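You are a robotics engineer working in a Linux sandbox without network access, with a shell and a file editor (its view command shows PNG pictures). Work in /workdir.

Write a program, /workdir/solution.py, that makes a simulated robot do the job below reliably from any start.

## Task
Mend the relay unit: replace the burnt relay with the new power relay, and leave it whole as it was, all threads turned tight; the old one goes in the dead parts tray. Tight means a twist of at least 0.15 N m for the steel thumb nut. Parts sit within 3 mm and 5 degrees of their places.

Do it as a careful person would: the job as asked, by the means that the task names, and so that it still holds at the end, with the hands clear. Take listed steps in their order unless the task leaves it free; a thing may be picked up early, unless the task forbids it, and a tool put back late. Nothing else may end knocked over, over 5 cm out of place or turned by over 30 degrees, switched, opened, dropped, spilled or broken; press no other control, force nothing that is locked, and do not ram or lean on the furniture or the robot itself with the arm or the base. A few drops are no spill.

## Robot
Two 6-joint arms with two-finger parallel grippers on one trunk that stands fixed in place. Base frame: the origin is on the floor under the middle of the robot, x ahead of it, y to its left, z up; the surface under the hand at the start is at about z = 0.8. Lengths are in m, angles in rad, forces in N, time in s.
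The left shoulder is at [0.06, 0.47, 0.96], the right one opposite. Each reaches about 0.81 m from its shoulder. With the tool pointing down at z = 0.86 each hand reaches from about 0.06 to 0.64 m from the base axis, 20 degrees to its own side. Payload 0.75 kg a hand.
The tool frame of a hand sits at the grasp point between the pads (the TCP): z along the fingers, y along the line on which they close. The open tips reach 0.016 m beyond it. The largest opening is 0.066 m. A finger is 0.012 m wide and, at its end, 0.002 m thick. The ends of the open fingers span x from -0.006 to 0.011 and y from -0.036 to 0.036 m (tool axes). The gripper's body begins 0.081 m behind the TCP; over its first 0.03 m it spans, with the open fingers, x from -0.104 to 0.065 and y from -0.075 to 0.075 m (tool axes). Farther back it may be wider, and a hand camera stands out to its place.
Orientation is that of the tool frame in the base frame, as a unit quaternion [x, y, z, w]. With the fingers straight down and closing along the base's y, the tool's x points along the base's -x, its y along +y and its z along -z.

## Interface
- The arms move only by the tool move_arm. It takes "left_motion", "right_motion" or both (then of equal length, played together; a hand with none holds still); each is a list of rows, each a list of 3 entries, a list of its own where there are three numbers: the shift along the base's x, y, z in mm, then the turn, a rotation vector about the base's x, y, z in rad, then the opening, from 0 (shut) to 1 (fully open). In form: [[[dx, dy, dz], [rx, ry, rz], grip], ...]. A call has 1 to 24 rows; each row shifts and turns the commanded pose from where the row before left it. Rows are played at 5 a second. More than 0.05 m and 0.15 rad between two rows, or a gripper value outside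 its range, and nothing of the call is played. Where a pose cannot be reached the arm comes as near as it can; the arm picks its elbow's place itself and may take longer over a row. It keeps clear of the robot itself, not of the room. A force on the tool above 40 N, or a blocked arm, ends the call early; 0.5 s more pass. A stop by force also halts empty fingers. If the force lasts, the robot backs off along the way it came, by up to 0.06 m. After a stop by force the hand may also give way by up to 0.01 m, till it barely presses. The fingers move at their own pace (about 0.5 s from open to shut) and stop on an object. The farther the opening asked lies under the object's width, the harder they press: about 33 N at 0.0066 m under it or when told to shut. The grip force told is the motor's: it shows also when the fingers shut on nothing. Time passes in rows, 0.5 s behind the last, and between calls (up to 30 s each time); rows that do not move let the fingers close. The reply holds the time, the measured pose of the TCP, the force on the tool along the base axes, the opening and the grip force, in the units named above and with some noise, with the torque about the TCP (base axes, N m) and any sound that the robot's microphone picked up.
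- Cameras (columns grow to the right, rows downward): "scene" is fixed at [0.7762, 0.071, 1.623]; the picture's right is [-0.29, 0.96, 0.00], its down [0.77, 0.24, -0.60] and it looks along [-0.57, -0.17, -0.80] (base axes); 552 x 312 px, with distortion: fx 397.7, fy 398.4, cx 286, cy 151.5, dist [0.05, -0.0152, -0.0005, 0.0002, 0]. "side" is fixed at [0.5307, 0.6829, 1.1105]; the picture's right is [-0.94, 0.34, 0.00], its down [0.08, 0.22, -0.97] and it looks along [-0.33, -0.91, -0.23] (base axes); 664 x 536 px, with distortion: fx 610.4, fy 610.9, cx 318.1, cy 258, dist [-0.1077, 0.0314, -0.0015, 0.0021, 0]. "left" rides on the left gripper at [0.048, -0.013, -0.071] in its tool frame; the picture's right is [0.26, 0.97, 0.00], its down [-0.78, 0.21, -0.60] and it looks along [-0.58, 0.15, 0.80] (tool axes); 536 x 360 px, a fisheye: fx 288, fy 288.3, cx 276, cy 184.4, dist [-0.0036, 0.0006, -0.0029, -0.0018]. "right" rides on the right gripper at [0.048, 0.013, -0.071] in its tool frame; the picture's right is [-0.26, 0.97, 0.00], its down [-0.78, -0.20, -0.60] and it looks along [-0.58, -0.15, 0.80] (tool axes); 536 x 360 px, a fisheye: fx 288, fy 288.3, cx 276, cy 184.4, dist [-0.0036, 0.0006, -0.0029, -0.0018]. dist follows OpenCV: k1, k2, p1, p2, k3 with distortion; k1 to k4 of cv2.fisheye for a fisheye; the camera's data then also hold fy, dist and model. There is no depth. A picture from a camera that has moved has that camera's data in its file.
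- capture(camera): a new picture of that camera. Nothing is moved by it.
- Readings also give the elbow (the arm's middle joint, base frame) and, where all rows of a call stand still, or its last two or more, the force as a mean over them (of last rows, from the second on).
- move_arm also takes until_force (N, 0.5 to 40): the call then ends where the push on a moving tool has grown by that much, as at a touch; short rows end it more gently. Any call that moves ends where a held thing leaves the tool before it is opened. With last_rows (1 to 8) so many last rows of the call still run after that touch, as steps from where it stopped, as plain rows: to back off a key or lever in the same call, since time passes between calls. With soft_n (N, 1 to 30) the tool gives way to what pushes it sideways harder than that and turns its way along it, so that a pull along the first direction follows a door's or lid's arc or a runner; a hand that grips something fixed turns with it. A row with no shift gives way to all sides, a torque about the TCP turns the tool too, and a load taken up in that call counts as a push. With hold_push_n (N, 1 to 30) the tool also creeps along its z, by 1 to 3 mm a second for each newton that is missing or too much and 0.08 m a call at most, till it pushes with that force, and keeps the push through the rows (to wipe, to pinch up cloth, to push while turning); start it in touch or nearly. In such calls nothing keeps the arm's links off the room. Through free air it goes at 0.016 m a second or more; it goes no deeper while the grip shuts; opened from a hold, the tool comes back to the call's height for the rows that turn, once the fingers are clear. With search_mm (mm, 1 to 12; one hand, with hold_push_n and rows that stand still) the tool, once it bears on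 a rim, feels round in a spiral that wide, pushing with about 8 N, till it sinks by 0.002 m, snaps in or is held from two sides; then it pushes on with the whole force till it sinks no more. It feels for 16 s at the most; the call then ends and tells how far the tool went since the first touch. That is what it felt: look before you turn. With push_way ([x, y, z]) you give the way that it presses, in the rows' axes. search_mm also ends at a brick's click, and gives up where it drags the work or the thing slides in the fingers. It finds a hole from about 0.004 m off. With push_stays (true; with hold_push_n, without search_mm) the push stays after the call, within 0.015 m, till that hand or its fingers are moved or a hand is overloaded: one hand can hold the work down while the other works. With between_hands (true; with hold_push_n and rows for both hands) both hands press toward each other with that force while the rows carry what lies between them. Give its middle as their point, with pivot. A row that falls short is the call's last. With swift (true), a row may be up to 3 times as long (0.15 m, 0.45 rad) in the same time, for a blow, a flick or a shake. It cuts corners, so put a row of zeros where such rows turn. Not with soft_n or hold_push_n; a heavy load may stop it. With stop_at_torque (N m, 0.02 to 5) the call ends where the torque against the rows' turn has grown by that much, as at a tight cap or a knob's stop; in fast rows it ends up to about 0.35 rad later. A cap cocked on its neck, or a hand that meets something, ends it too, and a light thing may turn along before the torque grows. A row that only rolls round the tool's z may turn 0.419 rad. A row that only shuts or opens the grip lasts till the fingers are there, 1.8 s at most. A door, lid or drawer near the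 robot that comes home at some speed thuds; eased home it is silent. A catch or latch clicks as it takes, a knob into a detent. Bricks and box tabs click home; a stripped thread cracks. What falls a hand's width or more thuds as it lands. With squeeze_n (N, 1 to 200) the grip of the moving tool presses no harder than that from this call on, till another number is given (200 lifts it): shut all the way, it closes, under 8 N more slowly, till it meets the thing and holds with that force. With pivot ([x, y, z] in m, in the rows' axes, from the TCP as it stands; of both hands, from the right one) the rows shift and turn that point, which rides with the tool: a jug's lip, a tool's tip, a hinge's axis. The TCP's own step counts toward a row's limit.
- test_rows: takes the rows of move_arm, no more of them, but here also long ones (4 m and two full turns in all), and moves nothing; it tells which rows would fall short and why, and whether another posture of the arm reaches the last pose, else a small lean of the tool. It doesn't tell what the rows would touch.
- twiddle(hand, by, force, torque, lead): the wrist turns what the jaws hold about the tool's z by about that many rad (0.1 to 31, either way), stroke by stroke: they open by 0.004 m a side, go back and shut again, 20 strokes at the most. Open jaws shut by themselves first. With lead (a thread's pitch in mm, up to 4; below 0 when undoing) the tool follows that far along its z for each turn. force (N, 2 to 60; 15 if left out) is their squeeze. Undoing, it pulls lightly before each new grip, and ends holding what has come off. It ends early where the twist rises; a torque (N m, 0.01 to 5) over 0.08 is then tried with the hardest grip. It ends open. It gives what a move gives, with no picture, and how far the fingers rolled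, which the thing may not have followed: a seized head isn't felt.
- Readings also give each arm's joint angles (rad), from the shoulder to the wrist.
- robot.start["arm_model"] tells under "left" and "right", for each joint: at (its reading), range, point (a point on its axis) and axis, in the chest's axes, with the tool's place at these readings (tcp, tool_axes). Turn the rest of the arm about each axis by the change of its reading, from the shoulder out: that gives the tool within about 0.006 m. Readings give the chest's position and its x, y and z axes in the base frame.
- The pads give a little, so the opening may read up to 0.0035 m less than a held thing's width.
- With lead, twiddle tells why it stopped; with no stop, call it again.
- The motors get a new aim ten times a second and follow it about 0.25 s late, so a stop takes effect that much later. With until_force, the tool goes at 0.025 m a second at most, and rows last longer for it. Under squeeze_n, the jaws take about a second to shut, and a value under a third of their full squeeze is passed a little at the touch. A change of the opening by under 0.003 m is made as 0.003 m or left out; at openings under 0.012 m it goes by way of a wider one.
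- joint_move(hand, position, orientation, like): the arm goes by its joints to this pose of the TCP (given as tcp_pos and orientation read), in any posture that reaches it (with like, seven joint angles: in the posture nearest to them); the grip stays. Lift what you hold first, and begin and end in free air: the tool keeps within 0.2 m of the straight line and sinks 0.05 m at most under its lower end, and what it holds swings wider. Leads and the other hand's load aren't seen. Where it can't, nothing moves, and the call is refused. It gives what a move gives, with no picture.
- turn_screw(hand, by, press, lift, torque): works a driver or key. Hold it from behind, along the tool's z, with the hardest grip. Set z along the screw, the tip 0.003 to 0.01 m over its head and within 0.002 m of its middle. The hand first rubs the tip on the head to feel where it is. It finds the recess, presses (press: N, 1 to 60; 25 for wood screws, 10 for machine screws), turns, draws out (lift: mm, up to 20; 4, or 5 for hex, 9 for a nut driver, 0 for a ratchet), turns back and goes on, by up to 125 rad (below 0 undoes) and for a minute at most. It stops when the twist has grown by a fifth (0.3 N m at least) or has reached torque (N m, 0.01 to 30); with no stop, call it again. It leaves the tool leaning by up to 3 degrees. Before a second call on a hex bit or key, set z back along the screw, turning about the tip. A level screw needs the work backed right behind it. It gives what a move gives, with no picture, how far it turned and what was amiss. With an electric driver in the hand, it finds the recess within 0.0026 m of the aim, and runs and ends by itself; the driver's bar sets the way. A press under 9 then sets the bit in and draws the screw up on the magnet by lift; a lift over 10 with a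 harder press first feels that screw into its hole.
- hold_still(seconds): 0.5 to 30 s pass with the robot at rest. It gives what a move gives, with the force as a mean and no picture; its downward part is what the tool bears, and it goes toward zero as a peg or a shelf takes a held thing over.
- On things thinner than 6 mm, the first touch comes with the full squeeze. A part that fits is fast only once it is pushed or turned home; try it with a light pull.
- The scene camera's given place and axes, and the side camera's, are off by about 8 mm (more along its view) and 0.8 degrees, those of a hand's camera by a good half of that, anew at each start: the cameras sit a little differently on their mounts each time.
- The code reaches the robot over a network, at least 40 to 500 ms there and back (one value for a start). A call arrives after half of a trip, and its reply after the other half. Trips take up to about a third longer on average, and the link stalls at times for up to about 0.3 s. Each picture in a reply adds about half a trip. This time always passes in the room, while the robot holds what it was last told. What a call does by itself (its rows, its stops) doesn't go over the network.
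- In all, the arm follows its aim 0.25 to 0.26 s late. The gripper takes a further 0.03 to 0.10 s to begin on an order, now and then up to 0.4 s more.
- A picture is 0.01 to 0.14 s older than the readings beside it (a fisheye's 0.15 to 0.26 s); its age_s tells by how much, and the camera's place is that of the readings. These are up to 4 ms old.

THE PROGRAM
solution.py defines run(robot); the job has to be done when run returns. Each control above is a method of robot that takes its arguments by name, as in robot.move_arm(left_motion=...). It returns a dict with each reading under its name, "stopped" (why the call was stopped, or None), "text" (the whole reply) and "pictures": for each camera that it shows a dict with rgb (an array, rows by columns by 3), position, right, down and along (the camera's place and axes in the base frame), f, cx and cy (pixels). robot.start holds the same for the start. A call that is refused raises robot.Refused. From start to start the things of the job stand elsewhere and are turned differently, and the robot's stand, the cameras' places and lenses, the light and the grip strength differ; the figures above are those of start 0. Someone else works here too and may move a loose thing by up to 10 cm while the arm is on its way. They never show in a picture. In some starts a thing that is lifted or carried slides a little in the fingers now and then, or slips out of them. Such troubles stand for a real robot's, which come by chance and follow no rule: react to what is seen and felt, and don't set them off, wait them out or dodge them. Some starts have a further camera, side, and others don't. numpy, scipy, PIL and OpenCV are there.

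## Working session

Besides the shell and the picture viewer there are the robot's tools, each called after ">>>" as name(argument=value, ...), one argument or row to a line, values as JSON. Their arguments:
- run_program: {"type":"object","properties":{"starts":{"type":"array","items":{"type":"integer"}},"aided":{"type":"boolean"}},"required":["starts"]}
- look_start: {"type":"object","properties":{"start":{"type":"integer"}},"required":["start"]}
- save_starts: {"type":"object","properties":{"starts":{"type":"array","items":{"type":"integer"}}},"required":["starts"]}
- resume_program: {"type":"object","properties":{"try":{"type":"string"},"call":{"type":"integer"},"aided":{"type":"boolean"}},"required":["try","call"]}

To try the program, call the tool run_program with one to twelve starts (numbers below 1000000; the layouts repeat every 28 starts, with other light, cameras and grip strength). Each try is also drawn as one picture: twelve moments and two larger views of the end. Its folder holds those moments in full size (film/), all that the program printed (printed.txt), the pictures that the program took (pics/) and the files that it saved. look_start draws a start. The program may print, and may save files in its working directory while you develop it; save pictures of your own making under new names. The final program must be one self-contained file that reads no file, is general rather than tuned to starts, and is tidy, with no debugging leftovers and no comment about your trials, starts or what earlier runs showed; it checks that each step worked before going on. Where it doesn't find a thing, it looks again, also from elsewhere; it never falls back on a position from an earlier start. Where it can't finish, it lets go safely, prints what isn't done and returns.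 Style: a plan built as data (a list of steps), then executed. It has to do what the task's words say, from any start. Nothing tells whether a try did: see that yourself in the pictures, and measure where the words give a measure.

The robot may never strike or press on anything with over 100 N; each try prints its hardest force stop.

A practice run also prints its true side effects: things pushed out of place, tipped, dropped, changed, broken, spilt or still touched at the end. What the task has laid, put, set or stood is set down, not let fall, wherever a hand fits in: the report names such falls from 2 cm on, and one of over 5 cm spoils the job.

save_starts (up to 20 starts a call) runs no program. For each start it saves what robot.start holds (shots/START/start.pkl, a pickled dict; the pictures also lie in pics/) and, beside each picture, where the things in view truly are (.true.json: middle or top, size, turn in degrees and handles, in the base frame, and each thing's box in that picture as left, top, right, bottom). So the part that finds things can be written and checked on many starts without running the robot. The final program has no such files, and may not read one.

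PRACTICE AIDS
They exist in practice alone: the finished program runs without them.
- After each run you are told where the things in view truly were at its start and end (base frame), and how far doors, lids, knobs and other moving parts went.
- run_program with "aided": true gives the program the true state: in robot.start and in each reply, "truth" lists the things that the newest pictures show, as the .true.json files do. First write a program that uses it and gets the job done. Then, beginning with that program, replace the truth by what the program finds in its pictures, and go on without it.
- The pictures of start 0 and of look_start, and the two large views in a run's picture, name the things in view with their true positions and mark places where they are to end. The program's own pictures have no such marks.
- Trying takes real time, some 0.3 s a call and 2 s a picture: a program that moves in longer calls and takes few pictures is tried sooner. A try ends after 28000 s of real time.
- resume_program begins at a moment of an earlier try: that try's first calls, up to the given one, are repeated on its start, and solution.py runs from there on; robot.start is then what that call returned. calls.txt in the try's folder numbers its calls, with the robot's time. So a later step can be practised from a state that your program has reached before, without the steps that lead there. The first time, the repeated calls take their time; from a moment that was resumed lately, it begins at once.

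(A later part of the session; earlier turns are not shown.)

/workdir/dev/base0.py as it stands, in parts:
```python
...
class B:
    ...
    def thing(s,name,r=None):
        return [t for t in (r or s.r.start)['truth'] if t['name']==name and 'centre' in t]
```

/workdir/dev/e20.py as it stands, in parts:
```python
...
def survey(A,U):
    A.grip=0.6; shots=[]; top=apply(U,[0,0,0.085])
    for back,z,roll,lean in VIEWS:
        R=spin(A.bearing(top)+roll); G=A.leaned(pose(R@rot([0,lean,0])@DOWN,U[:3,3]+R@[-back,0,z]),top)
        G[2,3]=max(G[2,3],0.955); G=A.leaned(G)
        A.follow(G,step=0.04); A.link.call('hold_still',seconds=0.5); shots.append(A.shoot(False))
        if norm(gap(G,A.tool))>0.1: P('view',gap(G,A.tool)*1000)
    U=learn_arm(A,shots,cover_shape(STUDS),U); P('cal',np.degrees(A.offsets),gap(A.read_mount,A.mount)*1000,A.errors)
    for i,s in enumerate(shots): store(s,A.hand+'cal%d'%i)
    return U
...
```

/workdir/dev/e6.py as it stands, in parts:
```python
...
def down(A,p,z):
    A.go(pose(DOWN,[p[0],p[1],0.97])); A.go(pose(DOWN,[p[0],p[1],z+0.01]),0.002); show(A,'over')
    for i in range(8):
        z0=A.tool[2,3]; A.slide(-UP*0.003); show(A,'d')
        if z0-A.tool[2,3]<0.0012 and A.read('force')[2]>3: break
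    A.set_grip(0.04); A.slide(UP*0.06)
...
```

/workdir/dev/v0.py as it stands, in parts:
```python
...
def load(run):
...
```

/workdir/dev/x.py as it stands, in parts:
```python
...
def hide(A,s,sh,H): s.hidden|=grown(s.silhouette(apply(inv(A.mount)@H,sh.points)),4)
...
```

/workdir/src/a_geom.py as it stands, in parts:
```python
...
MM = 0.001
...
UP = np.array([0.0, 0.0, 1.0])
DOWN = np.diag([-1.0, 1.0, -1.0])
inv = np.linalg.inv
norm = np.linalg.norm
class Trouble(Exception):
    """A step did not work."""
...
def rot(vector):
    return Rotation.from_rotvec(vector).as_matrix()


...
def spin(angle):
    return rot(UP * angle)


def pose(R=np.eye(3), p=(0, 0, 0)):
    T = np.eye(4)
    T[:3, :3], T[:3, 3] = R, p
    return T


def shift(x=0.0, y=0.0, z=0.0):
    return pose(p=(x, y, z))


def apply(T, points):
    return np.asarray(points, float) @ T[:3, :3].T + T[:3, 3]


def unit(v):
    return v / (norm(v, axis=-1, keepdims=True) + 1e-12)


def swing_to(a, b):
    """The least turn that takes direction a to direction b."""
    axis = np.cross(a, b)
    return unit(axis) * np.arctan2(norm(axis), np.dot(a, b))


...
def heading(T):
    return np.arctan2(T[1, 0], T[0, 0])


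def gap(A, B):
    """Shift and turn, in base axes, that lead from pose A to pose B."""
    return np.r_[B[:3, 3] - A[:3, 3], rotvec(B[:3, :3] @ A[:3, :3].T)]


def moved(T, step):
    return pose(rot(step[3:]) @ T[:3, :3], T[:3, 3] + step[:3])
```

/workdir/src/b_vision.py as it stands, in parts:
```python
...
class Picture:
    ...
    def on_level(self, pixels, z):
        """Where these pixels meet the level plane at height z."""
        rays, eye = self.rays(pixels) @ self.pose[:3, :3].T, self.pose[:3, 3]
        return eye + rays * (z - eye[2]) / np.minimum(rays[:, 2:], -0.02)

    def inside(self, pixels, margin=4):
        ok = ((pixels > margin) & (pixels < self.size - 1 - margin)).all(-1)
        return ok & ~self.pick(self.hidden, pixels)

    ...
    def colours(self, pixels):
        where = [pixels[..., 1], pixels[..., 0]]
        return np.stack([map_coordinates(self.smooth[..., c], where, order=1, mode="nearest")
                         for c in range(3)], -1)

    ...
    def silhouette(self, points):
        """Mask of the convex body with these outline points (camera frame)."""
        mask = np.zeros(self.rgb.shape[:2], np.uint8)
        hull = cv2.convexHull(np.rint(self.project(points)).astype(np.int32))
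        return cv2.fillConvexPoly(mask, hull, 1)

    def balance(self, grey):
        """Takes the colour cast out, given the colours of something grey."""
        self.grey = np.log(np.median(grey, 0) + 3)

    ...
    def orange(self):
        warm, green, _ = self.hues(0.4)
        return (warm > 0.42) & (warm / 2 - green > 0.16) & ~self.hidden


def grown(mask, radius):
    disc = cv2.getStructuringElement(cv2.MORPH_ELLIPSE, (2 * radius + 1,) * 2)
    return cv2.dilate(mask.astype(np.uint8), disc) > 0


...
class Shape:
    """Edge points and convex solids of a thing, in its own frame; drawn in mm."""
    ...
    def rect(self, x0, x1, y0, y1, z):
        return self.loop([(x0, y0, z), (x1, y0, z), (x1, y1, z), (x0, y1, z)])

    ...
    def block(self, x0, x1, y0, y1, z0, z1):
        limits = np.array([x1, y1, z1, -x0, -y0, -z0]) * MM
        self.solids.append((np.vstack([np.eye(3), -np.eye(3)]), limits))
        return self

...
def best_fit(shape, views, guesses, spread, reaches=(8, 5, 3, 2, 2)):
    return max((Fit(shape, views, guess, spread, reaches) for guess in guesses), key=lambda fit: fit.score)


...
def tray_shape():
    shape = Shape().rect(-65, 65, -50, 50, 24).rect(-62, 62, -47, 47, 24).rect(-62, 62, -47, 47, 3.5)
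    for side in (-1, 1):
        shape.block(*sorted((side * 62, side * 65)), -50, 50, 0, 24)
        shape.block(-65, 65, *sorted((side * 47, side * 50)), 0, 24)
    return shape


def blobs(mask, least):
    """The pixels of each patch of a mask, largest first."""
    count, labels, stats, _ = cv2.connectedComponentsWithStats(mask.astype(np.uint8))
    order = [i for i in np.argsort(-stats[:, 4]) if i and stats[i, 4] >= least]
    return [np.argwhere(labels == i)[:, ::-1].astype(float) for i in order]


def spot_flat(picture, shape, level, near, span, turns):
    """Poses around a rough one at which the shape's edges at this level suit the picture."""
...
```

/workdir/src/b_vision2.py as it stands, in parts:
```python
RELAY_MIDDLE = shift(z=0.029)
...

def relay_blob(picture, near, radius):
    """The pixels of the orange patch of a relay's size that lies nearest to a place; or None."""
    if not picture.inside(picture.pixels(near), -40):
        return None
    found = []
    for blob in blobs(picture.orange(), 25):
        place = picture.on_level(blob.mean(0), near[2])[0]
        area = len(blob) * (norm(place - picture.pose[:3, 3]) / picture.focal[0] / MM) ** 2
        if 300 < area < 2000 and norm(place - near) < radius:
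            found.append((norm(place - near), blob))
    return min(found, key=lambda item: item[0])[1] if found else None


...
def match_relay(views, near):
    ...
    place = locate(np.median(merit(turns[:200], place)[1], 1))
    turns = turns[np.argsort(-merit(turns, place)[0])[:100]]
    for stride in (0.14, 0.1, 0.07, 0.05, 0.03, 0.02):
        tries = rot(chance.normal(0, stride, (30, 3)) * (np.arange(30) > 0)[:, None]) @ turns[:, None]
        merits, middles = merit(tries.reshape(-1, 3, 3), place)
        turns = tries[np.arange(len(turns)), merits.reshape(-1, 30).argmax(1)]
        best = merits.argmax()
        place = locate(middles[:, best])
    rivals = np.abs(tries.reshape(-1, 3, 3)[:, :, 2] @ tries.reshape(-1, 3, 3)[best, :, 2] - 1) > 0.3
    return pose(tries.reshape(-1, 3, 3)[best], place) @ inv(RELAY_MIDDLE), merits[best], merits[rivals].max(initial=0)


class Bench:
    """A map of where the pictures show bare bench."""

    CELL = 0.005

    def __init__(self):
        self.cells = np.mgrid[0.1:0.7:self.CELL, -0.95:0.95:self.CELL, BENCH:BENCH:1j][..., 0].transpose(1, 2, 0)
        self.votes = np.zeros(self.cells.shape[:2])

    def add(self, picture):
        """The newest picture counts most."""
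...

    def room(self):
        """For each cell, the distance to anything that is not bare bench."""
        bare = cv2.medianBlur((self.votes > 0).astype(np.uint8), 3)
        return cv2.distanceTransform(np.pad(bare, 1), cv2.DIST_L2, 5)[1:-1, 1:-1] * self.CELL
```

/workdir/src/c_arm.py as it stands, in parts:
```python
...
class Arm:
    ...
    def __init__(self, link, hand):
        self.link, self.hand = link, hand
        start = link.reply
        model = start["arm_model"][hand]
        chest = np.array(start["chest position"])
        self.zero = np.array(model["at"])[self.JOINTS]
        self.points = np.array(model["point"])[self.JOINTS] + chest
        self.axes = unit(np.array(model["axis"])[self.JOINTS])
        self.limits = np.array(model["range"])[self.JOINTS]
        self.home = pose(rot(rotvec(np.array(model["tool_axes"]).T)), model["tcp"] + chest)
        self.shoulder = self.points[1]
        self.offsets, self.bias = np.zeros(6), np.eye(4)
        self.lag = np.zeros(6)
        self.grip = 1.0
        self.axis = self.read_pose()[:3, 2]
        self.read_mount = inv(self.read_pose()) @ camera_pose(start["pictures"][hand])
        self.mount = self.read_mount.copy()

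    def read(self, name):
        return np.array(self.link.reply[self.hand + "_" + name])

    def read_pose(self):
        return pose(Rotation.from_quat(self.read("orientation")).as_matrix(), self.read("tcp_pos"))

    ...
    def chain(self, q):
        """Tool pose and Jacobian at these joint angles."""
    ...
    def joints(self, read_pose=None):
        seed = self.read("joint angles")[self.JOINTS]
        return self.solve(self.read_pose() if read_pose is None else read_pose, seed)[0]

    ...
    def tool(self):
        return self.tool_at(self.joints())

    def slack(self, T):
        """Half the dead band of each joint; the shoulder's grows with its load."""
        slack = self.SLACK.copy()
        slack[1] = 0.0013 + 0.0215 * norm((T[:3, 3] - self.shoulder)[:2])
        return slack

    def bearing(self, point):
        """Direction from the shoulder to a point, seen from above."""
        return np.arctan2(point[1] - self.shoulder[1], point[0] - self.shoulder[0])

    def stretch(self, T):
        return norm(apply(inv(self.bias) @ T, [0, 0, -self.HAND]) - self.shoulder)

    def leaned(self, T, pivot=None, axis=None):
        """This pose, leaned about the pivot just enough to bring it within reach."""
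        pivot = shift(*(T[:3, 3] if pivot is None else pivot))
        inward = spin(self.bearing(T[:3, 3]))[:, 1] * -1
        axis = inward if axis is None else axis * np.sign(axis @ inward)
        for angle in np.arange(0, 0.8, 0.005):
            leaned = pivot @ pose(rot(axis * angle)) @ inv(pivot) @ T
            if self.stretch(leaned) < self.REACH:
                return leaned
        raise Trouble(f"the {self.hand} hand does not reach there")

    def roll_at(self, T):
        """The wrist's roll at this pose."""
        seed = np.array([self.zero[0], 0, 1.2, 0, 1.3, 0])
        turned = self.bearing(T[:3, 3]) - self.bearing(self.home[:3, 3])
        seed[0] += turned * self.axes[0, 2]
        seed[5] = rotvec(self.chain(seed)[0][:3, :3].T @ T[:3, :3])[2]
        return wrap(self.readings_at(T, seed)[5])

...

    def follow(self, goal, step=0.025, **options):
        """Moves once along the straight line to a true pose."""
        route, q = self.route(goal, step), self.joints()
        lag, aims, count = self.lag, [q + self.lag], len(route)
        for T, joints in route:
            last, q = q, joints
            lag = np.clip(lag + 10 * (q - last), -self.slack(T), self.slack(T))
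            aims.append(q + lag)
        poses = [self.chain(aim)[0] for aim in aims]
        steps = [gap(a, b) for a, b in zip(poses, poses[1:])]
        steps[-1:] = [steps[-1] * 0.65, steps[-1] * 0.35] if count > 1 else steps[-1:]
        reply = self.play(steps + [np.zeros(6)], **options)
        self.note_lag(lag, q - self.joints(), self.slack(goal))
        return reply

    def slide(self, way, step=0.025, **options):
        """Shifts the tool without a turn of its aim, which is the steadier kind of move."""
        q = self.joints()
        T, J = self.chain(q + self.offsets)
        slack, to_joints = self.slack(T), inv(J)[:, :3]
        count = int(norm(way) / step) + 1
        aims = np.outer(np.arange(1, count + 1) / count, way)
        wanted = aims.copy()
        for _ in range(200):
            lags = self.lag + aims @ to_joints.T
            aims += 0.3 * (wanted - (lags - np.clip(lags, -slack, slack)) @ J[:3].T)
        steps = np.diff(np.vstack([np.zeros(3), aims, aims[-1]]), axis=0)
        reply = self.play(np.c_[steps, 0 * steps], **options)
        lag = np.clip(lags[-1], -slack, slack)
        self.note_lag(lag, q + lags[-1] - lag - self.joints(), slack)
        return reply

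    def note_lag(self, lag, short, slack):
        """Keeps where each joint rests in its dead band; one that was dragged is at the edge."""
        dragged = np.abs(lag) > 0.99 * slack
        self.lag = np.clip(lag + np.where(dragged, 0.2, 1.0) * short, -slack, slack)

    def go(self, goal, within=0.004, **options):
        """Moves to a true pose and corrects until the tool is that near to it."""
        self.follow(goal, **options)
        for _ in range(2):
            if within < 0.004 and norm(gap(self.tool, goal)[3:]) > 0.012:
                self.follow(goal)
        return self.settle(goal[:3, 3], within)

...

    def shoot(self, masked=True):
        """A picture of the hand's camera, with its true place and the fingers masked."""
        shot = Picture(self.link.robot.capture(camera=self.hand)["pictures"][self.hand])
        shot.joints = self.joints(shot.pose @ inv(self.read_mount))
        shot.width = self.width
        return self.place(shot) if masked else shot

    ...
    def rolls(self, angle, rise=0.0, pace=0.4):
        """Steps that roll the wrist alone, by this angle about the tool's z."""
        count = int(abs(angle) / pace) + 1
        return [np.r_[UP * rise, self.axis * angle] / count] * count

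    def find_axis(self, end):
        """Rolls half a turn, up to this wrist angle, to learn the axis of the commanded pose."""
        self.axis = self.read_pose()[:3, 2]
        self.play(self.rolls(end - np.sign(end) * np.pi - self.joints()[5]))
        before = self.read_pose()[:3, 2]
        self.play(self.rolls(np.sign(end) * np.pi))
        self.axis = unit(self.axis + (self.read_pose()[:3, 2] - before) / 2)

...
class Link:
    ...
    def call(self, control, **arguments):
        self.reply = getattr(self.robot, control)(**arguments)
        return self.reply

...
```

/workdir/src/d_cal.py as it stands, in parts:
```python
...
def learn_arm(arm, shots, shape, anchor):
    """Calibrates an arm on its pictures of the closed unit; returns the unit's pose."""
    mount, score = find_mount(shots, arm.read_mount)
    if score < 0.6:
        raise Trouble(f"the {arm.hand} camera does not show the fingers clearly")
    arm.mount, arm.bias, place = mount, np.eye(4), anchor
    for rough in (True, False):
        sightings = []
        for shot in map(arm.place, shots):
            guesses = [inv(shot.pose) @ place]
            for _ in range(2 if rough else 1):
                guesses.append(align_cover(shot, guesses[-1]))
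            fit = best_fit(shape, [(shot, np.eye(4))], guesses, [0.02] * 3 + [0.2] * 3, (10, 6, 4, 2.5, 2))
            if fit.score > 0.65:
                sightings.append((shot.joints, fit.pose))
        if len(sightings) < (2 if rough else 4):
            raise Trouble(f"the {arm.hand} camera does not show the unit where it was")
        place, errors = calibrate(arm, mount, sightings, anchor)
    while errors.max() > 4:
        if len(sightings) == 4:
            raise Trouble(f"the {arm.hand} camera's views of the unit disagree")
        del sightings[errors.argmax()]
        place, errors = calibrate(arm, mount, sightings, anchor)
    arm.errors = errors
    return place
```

```bash
cd /workdir; python3 - <<'E'
import re
def sub(f,a,b,n=1):
    s=open(f).read(); assert s.count(a)>=1,(f,a); open(f,'w').write(s.replace(a,b))
sub('src/a_geom.py','''def moved(T, step):
    return pose(rot(step[3:]) @ T[:3, :3], T[:3, 3] + step[:3])
''','''def moved(T, step):
    return pose(rot(step[3:]) @ T[:3, :3], T[:3, 3] + step[:3])


def turned(T, turn):
    return pose(rot(turn) @ T[:3, :3], T[:3, 3])


def levelled(T):
    return pose(spin(heading(T)), T[:3, 3])


def squared(T, *ways):
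    """Turns a pose the least so that one of its axes lies along each of these directions."""
    for way in ways:
        along = way @ T[:3, :3]
        nearest = np.abs(along).argmax()
        T = turned(T, swing_to(T[:3, nearest] * np.sign(along[nearest]), way))
    return T
''')
sub('src/b_vision.py','''    shape = Shape().rect(-65, 65, -50, 50, 24).rect(-62, 62, -47, 47, 24).rect(-62, 62, -47, 47, 3.5)
    for side in (-1, 1):
        shape.block(*sorted((side * 62, side * 65)), -50, 50, 0, 24)
        shape.block(-65, 65, *sorted((side * 47, side * 50)), 0, 24)''','''    shape = Shape().rect(-65, 65, -50, 50, 24).rect(-61.3, 61.3, -46, 46, 24).rect(-61.3, 61.3, -46, 46, 4.8)
    for side in (-1, 1):
        shape.block(*sorted((side * 61.3, side * 65)), -50, 50, 0, 24)
        shape.block(-65, 65, *sorted((side * 46, side * 50)), 0, 24)''')
sub('src/b_vision2.py','''    rivals = np.abs(tries.reshape(-1, 3, 3)[:, :, 2] @ tries.reshape(-1, 3, 3)[best, :, 2] - 1) > 0.3
    return pose(tries.reshape(-1, 3, 3)[best], place) @ inv(RELAY_MIDDLE), merits[best], merits[rivals].max(initial=0)
''','''    return pose(tries.reshape(-1, 3, 3)[best], place) @ inv(RELAY_MIDDLE), merits[best]


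def shade(picture, T, y0, y1):
    """Mean log brightness of a band of the label of the relay at pose T; nan where it is hidden."""
    band = np.mgrid[-9:9:37j, y0:y1:9j, 45:45:1j].reshape(3, -1).T * MM
    pixels = picture.pixels(apply(T, band))
    return np.log(picture.colours(pixels).mean(1) + 5).mean() if picture.inside(pixels).all() else np.nan
''')
sub('src/b_vision2.py','''def relay_blob(picture, near, radius):
    """The pixels of the orange patch of a relay's size that lies nearest to a place; or None."""
    if not picture.inside(picture.pixels(near), -40):
        return None
    found = []
    for blob in blobs(picture.orange(), 25):
        place = picture.on_level(blob.mean(0), near[2])[0]
        area = len(blob) * (norm(place - picture.pose[:3, 3]) / picture.focal[0] / MM) ** 2
        if 300 < area < 2000 and norm(place - near) < radius:
            found.append((norm(place - near), blob))
    return min(found, key=lambda item: item[0])[1] if found else None
''','''def orange_patches(picture, near, radius):
    """Place and pixels of the orange patches of a relay's size around a place, nearest first."""
    found = []
    for blob in blobs(picture.orange(), 25):
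        place = picture.on_level(blob.mean(0), near[2])[0]
        area = len(blob) * (norm(place - picture.pose[:3, 3]) / picture.focal[0] / MM) ** 2
        if 300 < area < 2000 and norm(place - near) < radius:
            found.append((place, blob))
    return sorted(found, key=lambda patch: norm(patch[0] - near))
''')
sub('src/b_vision2.py','''    def room(self):
        """For each cell, the distance to anything that is not bare bench."""
        bare = cv2.medianBlur((self.votes > 0).astype(np.uint8), 3)
        return cv2.distanceTransform(np.pad(bare, 1), cv2.DIST_L2, 5)[1:-1, 1:-1] * self.CELL
''','''    def take(self, point, radius):
        self.taken |= norm(self.cells[..., :2] - point[:2], axis=2) < radius

    def claim(self, discs, shoulder, wish):
        """A point near the wish and in easy reach, with free bench in these discs (shift along y, radius)."""
        bare = cv2.medianBlur((self.votes > 0).astype(np.uint8), 5) & ~self.taken
        room = cv2.distanceTransform(np.pad(bare, 1), cv2.DIST_L2, 5)[1:-1, 1:-1] * self.CELL
        room[np.abs(norm(self.cells[..., :2] - shoulder[:2], axis=2) - 0.385) > 0.125] = 0
        spare = np.min([np.roll(room, -round(y / self.CELL), 1) - radius for y, radius in discs], 0)
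        merit = np.minimum(spare, 0.005) - 0.02 * norm(self.cells[..., :2] - wish[:2], axis=2)
        best = np.unravel_index(merit.argmax(), merit.shape)
        if spare[best] < -0.015:
            raise Trouble("no free place shows on the bench")
        for y, radius in discs:
            self.take(self.cells[best] + [0, y, 0], radius)
        return self.cells[best]
''')
sub('src/b_vision2.py','''        self.votes = np.zeros(self.cells.shape[:2])
''','''        self.votes = np.zeros(self.cells.shape[:2])
        self.taken = np.zeros(self.cells.shape[:2], bool)
''')
sub('src/d_cal.py','    arm.errors = errors\n','')
sub('src/c_arm.py','''        self.axis = self.read_pose()[:3, 2]
        self.read_mount''','''        self.axis = -UP
        self.read_mount''')
sub('src/c_arm.py','''    def leaned(self, T, pivot=None, axis=None):''','''    def leaned(self, T, pivot=None, axis=None, spare=0.0):''')
sub('src/c_arm.py','''if self.stretch(leaned) < self.REACH:''','''if self.stretch(leaned) < self.REACH - spare:''')
sub('src/c_arm.py','''    def follow(self, goal, step=0.025, **options):
        """Moves once along the straight line to a true pose."""''','''    def follow(self, goal, step):
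        """Moves once along the straight line to a true pose; the arm's sag stays in its plane."""''')
sub('src/c_arm.py','''        poses = [self.chain(aim)[0] for aim in aims]
''','''        sag = swing_to(self.chain(aims[0])[0][:3, 2], self.axis)
        poses = [turned(self.chain(aim)[0], rot(self.axes[0] * (aim[0] - aims[0][0])) @ sag) for aim in aims]
''')
sub('src/c_arm.py','''        reply = self.play(steps + [np.zeros(6)], **options)
        self.note_lag(lag, q - self.joints(), self.slack(goal))
        return reply

    def slide(self, way, step=0.025, **options):''','''        self.play(steps + [np.zeros(6)])
        self.note_lag(lag, q - self.joints(), self.slack(goal))

    def slide(self, way, step=0.012):''')
sub('src/c_arm.py','''        reply = self.play(np.c_[steps, 0 * steps], **options)
        lag = np.clip(lags[-1], -slack, slack)
        self.note_lag(lag, q + lags[-1] - lag - self.joints(), slack)
        return reply
''','''        self.play(np.c_[steps, 0 * steps])
        lag = np.clip(lags[-1], -slack, slack)
        self.note_lag(lag, q + lags[-1] - lag - self.joints(), slack)
''')
s=open('src/c_arm.py').read()
a=s.index('    def go(self'); b=s.index('    def shoot(')
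s=s[:a]+'''    def go(self, goal, within=0.004, step=0.03):
        """Moves to a true pose and corrects until the tool is that near to it."""
        for _ in range(3):
            self.follow(goal, step)
            if norm(gap(self.tool, goal)[3:]) < (0.012 if within < 0.004 else 0.06):
                break
        self.settle(goal[:3, 3], within)
        if norm(gap(self.tool, goal) * [1, 1, 1, 0.05, 0.05, 0.05]) > within + 0.008:
            raise Trouble(f"the {self.hand} hand did not get to its place")

    def settle(self, point, within):
        for _ in range(10):
            way = point - self.tool[:3, 3]
            if norm(way * [1, 1, 0.5]) < within or norm(self.read("force")) > 25:
                break
            self.slide(way)

    def creep(self, way, stride, force):
        """Shifts the tool stride by stride, up or down; tells whether it got there unhindered."""
        start, along = self.tool[:3, 3], unit(way)
        for _ in range(int(2 * norm(way) / stride) + 3):
            before = self.tool[:3, 3]
            rest = (start + way - before) @ along
            if rest < 0.0007:
                return True
            asked = min(rest, stride)
            self.slide(along * asked + 0.7 * (start + way - before - along * rest), 0.005)
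            push = -self.read("force")[2] * np.sign(along[2]) - force
            if push > 8 or push > 0 and (self.tool[:3, 3] - before) @ along < 0.5 * asked:
                break
        return False

    def set_grip(self, width):
        self.grip = float(np.clip(width / 0.066, 0, 1))
        self.play(np.zeros((2, 6)))

'''+s[b:]
s=s.replace('''    def find_axis(self, end):
        """Rolls half a turn, up to this wrist angle, to learn the axis of the commanded pose."""
        self.axis = self.read_pose()[:3, 2]
        self.play(self.rolls(end - np.sign(end) * np.pi - self.joints()[5]))
        before = self.read_pose()[:3, 2]
        self.play(self.rolls(np.sign(end) * np.pi))
''','''    def wind(self, angle):
        self.play(self.rolls(angle - self.joints()[5]))

    def find_axis(self, end):
        """Rolls half a turn, up to this wrist angle, to learn the axis of the commanded pose."""
        self.wind(end - np.sign(end) * np.pi)
        before = self.read_pose()[:3, 2]
        self.play(self.rolls(np.sign(end) * np.pi))
''')
open('src/c_arm.py','w').write(s)
E
cat > src/e_hand.py <<'E'


# ---------------------------------------------------------------- hands

PAD = shift(0.004, 0, 0.016)
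HALF_TURN = np.radians(np.arange(-90, 90, 4))
STANDING = [0.006, 0.006, 0.003, 0.007, 0.007, 0.05]
CLOSING_IN = (12, 8, 5, 3, 2, 2)


class Thing:
    """Something that is looked for and handled.

    It is found again by its outline at `level`, tried at `turns`. The fingers find it `width`
    wide and carry it at the height `carry`; `play` tells how far it may shift in them.
    """

    def __init__(self, name, shape, level=0.0, turns=HALF_TURN, width=0.0, carry=0.0, play=None):
        self.name, self.shape, self.level, self.turns = name, shape, level, turns
        self.width, self.carry, self.play = width, carry, play
        self.pose, self.fitted = None, True

    def refit(self, shot, guesses):
        """Takes the best pose that the picture bears out; tells whether there is one."""
        guesses = [levelled(guess) for guess in guesses]
        fit = best_fit(self.shape, [(shot, shot.pose)], guesses, STANDING, CLOSING_IN)
        if fit.score > 0.66 and fit.count > 35:
            self.pose = fit.pose
        return self.pose is fit.pose

    def search(self, shot, span):
        return self.refit(shot, spot_flat(shot, self.shape, self.level, self.pose, span, self.turns))


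class Hand(Arm):
    """An arm and its load; `hold` is the load's pose in the tool frame."""

    def __init__(self, link, hand):
        super().__init__(link, hand)
        self.load, self.hold = None, None

    def play(self, steps, **options):
        reply = super().play(steps, **options)
        surprise = reply["stopped"] and not options
        if surprise:
            self.link.call("hold_still", seconds=1.0)
        if self.load and self.width < 0.6 * self.load.width:
            lost, self.load = self.load, None
            lost.pose = levelled(self.tool @ self.hold)
            raise Trouble(f"the {lost.name} slipped out of the {self.hand} hand")
        if surprise:
            raise Trouble(f"the {self.hand} arm was stopped: {reply['stopped']}")
        return reply

    @property
    def carried(self):
        return self.tool @ self.hold

    def look(self):
        """A steady picture; the load is measured in it, then masked."""
        self.link.call("hold_still", seconds=0.5)
        shot = self.shoot()
        if self.load and self.load.play:
            guesses = [shift(*self.tool[2, :3] * -sunk * MM) @ self.hold for sunk in (0, 2.5, 5, 7.5, 10, 12.5)]
            fit = best_fit(self.load.shape, [(shot, self.mount)], guesses, self.load.play)
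            if fit.score > 0.7:
                self.hold = fit.pose
        if self.load:
            shot.hide(apply(self.carried, self.load.shape.points), 5)
        return shot

    def view(self, point, back, height, roll=0.0):
        """A pose for looking at a point: so far back from it, at this height."""
        R = spin(self.bearing(point) + roll)
        return self.leaned(pose(R @ DOWN, np.r_[point[:2], height] - R[:, 0] * back), spare=0.008)

    def within_roll(self, T):
        """This pose, rolled just enough to keep the wrist off its stops."""
        roll = self.roll_at(T)
        return T @ pose(spin(np.clip(roll, -2.95, 2.95) - roll))

    def travel(self, goal, within=0.004, floor=None):
        """Goes to a pose; a longer way leads up, across above the floor, and down."""
        floor = floor or (self.load.carry if self.load else 0.942)
        here = self.tool
        way = gap(here, goal)
        if norm(way[:2]) > 0.015 or norm(way[3:]) > 0.3:
            for T in (here, goal):
                if T[2, 3] < floor - 0.005:
                    self.go(self.leaned(shift(z=floor - T[2, 3]) @ T), 0.008)
        self.go(goal, within)

    def rest(self):
        point = self.shoulder + [0.27, 0.08 * np.sign(self.shoulder[1]), 0.1]
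        if norm(self.tool[:3, 3] - point) > 0.03:
            self.travel(self.view(point, 0, point[2]), 0.02)

    def pinch(self, thing):
        """Shuts the fingers and checks by their width that the thing is between them."""
        opening = self.width
        self.set_grip(0)
        if not -0.003 < self.width - thing.width < 0.006:
            self.set_grip(opening)
            raise Trouble(f"the {self.hand} fingers missed the {thing.name}")

    def grasp(self, thing):
        self.pinch(thing)
        self.load, self.hold = thing, inv(self.tool) @ thing.pose

    def close_in(self, grip, run=0.025, short=0.003):
        """Goes the last part of the way to a grip along the fingers, feeling for obstacles."""
        self.travel(grip @ shift(z=-run), 0.0008)
        if not self.creep(grip[:3, 3] - self.tool[:3, 3], 0.007, 5):
            self.slide(-0.001 * grip[:3, 2])
            if norm(grip[:3, 3] - self.tool[:3, 3]) > short + 0.001:
                self.slide(-run * grip[:3, 2])
                raise Trouble(f"something is in the way of the {self.hand} fingers")

    def release(self, back=0.03):
        """Lets go, and backs off along the fingers."""
        self.load.pose, self.load = self.carried, None
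        self.set_grip(self.width + 0.016)
        self.slide(-back * self.tool[:3, 2])

    def put_down(self, place, floor=None):
        """Lowers the load until it bears on its place, and lets go."""
        self.travel(shift(z=0.022) @ place @ inv(self.hold), 0.003, floor)
        self.look()
        height = self.carried[2, 3] - place[2, 3]
        if self.creep(-UP * (height - 0.008), 0.006, 5) and self.creep(-UP * 0.02, 0.002, 4.5):
            raise Trouble(f"the {self.load.name} found nothing to stand on")
        if self.carried[2, 3] - place[2, 3] > 0.016:
            raise Trouble(f"something is in the way of the {self.load.name}")
        self.release()
E
python3 - <<'E'
def sub(f,a,b,n=1):
    s=open(f).read(); assert s.count(a)>=1,(f,a); open(f,'w').write(s.replace(a,b))
sub('/workdir/src/b_vision.py','''    def balance(self, grey):''','''    def hide(self, points, margin):
        """Masks the convex body with these outline points (base frame)."""
        self.hidden |= grown(self.silhouette(apply(inv(self.pose), points)), margin)

    def balance(self, grey):''')
E
```

```text
(no output)
```

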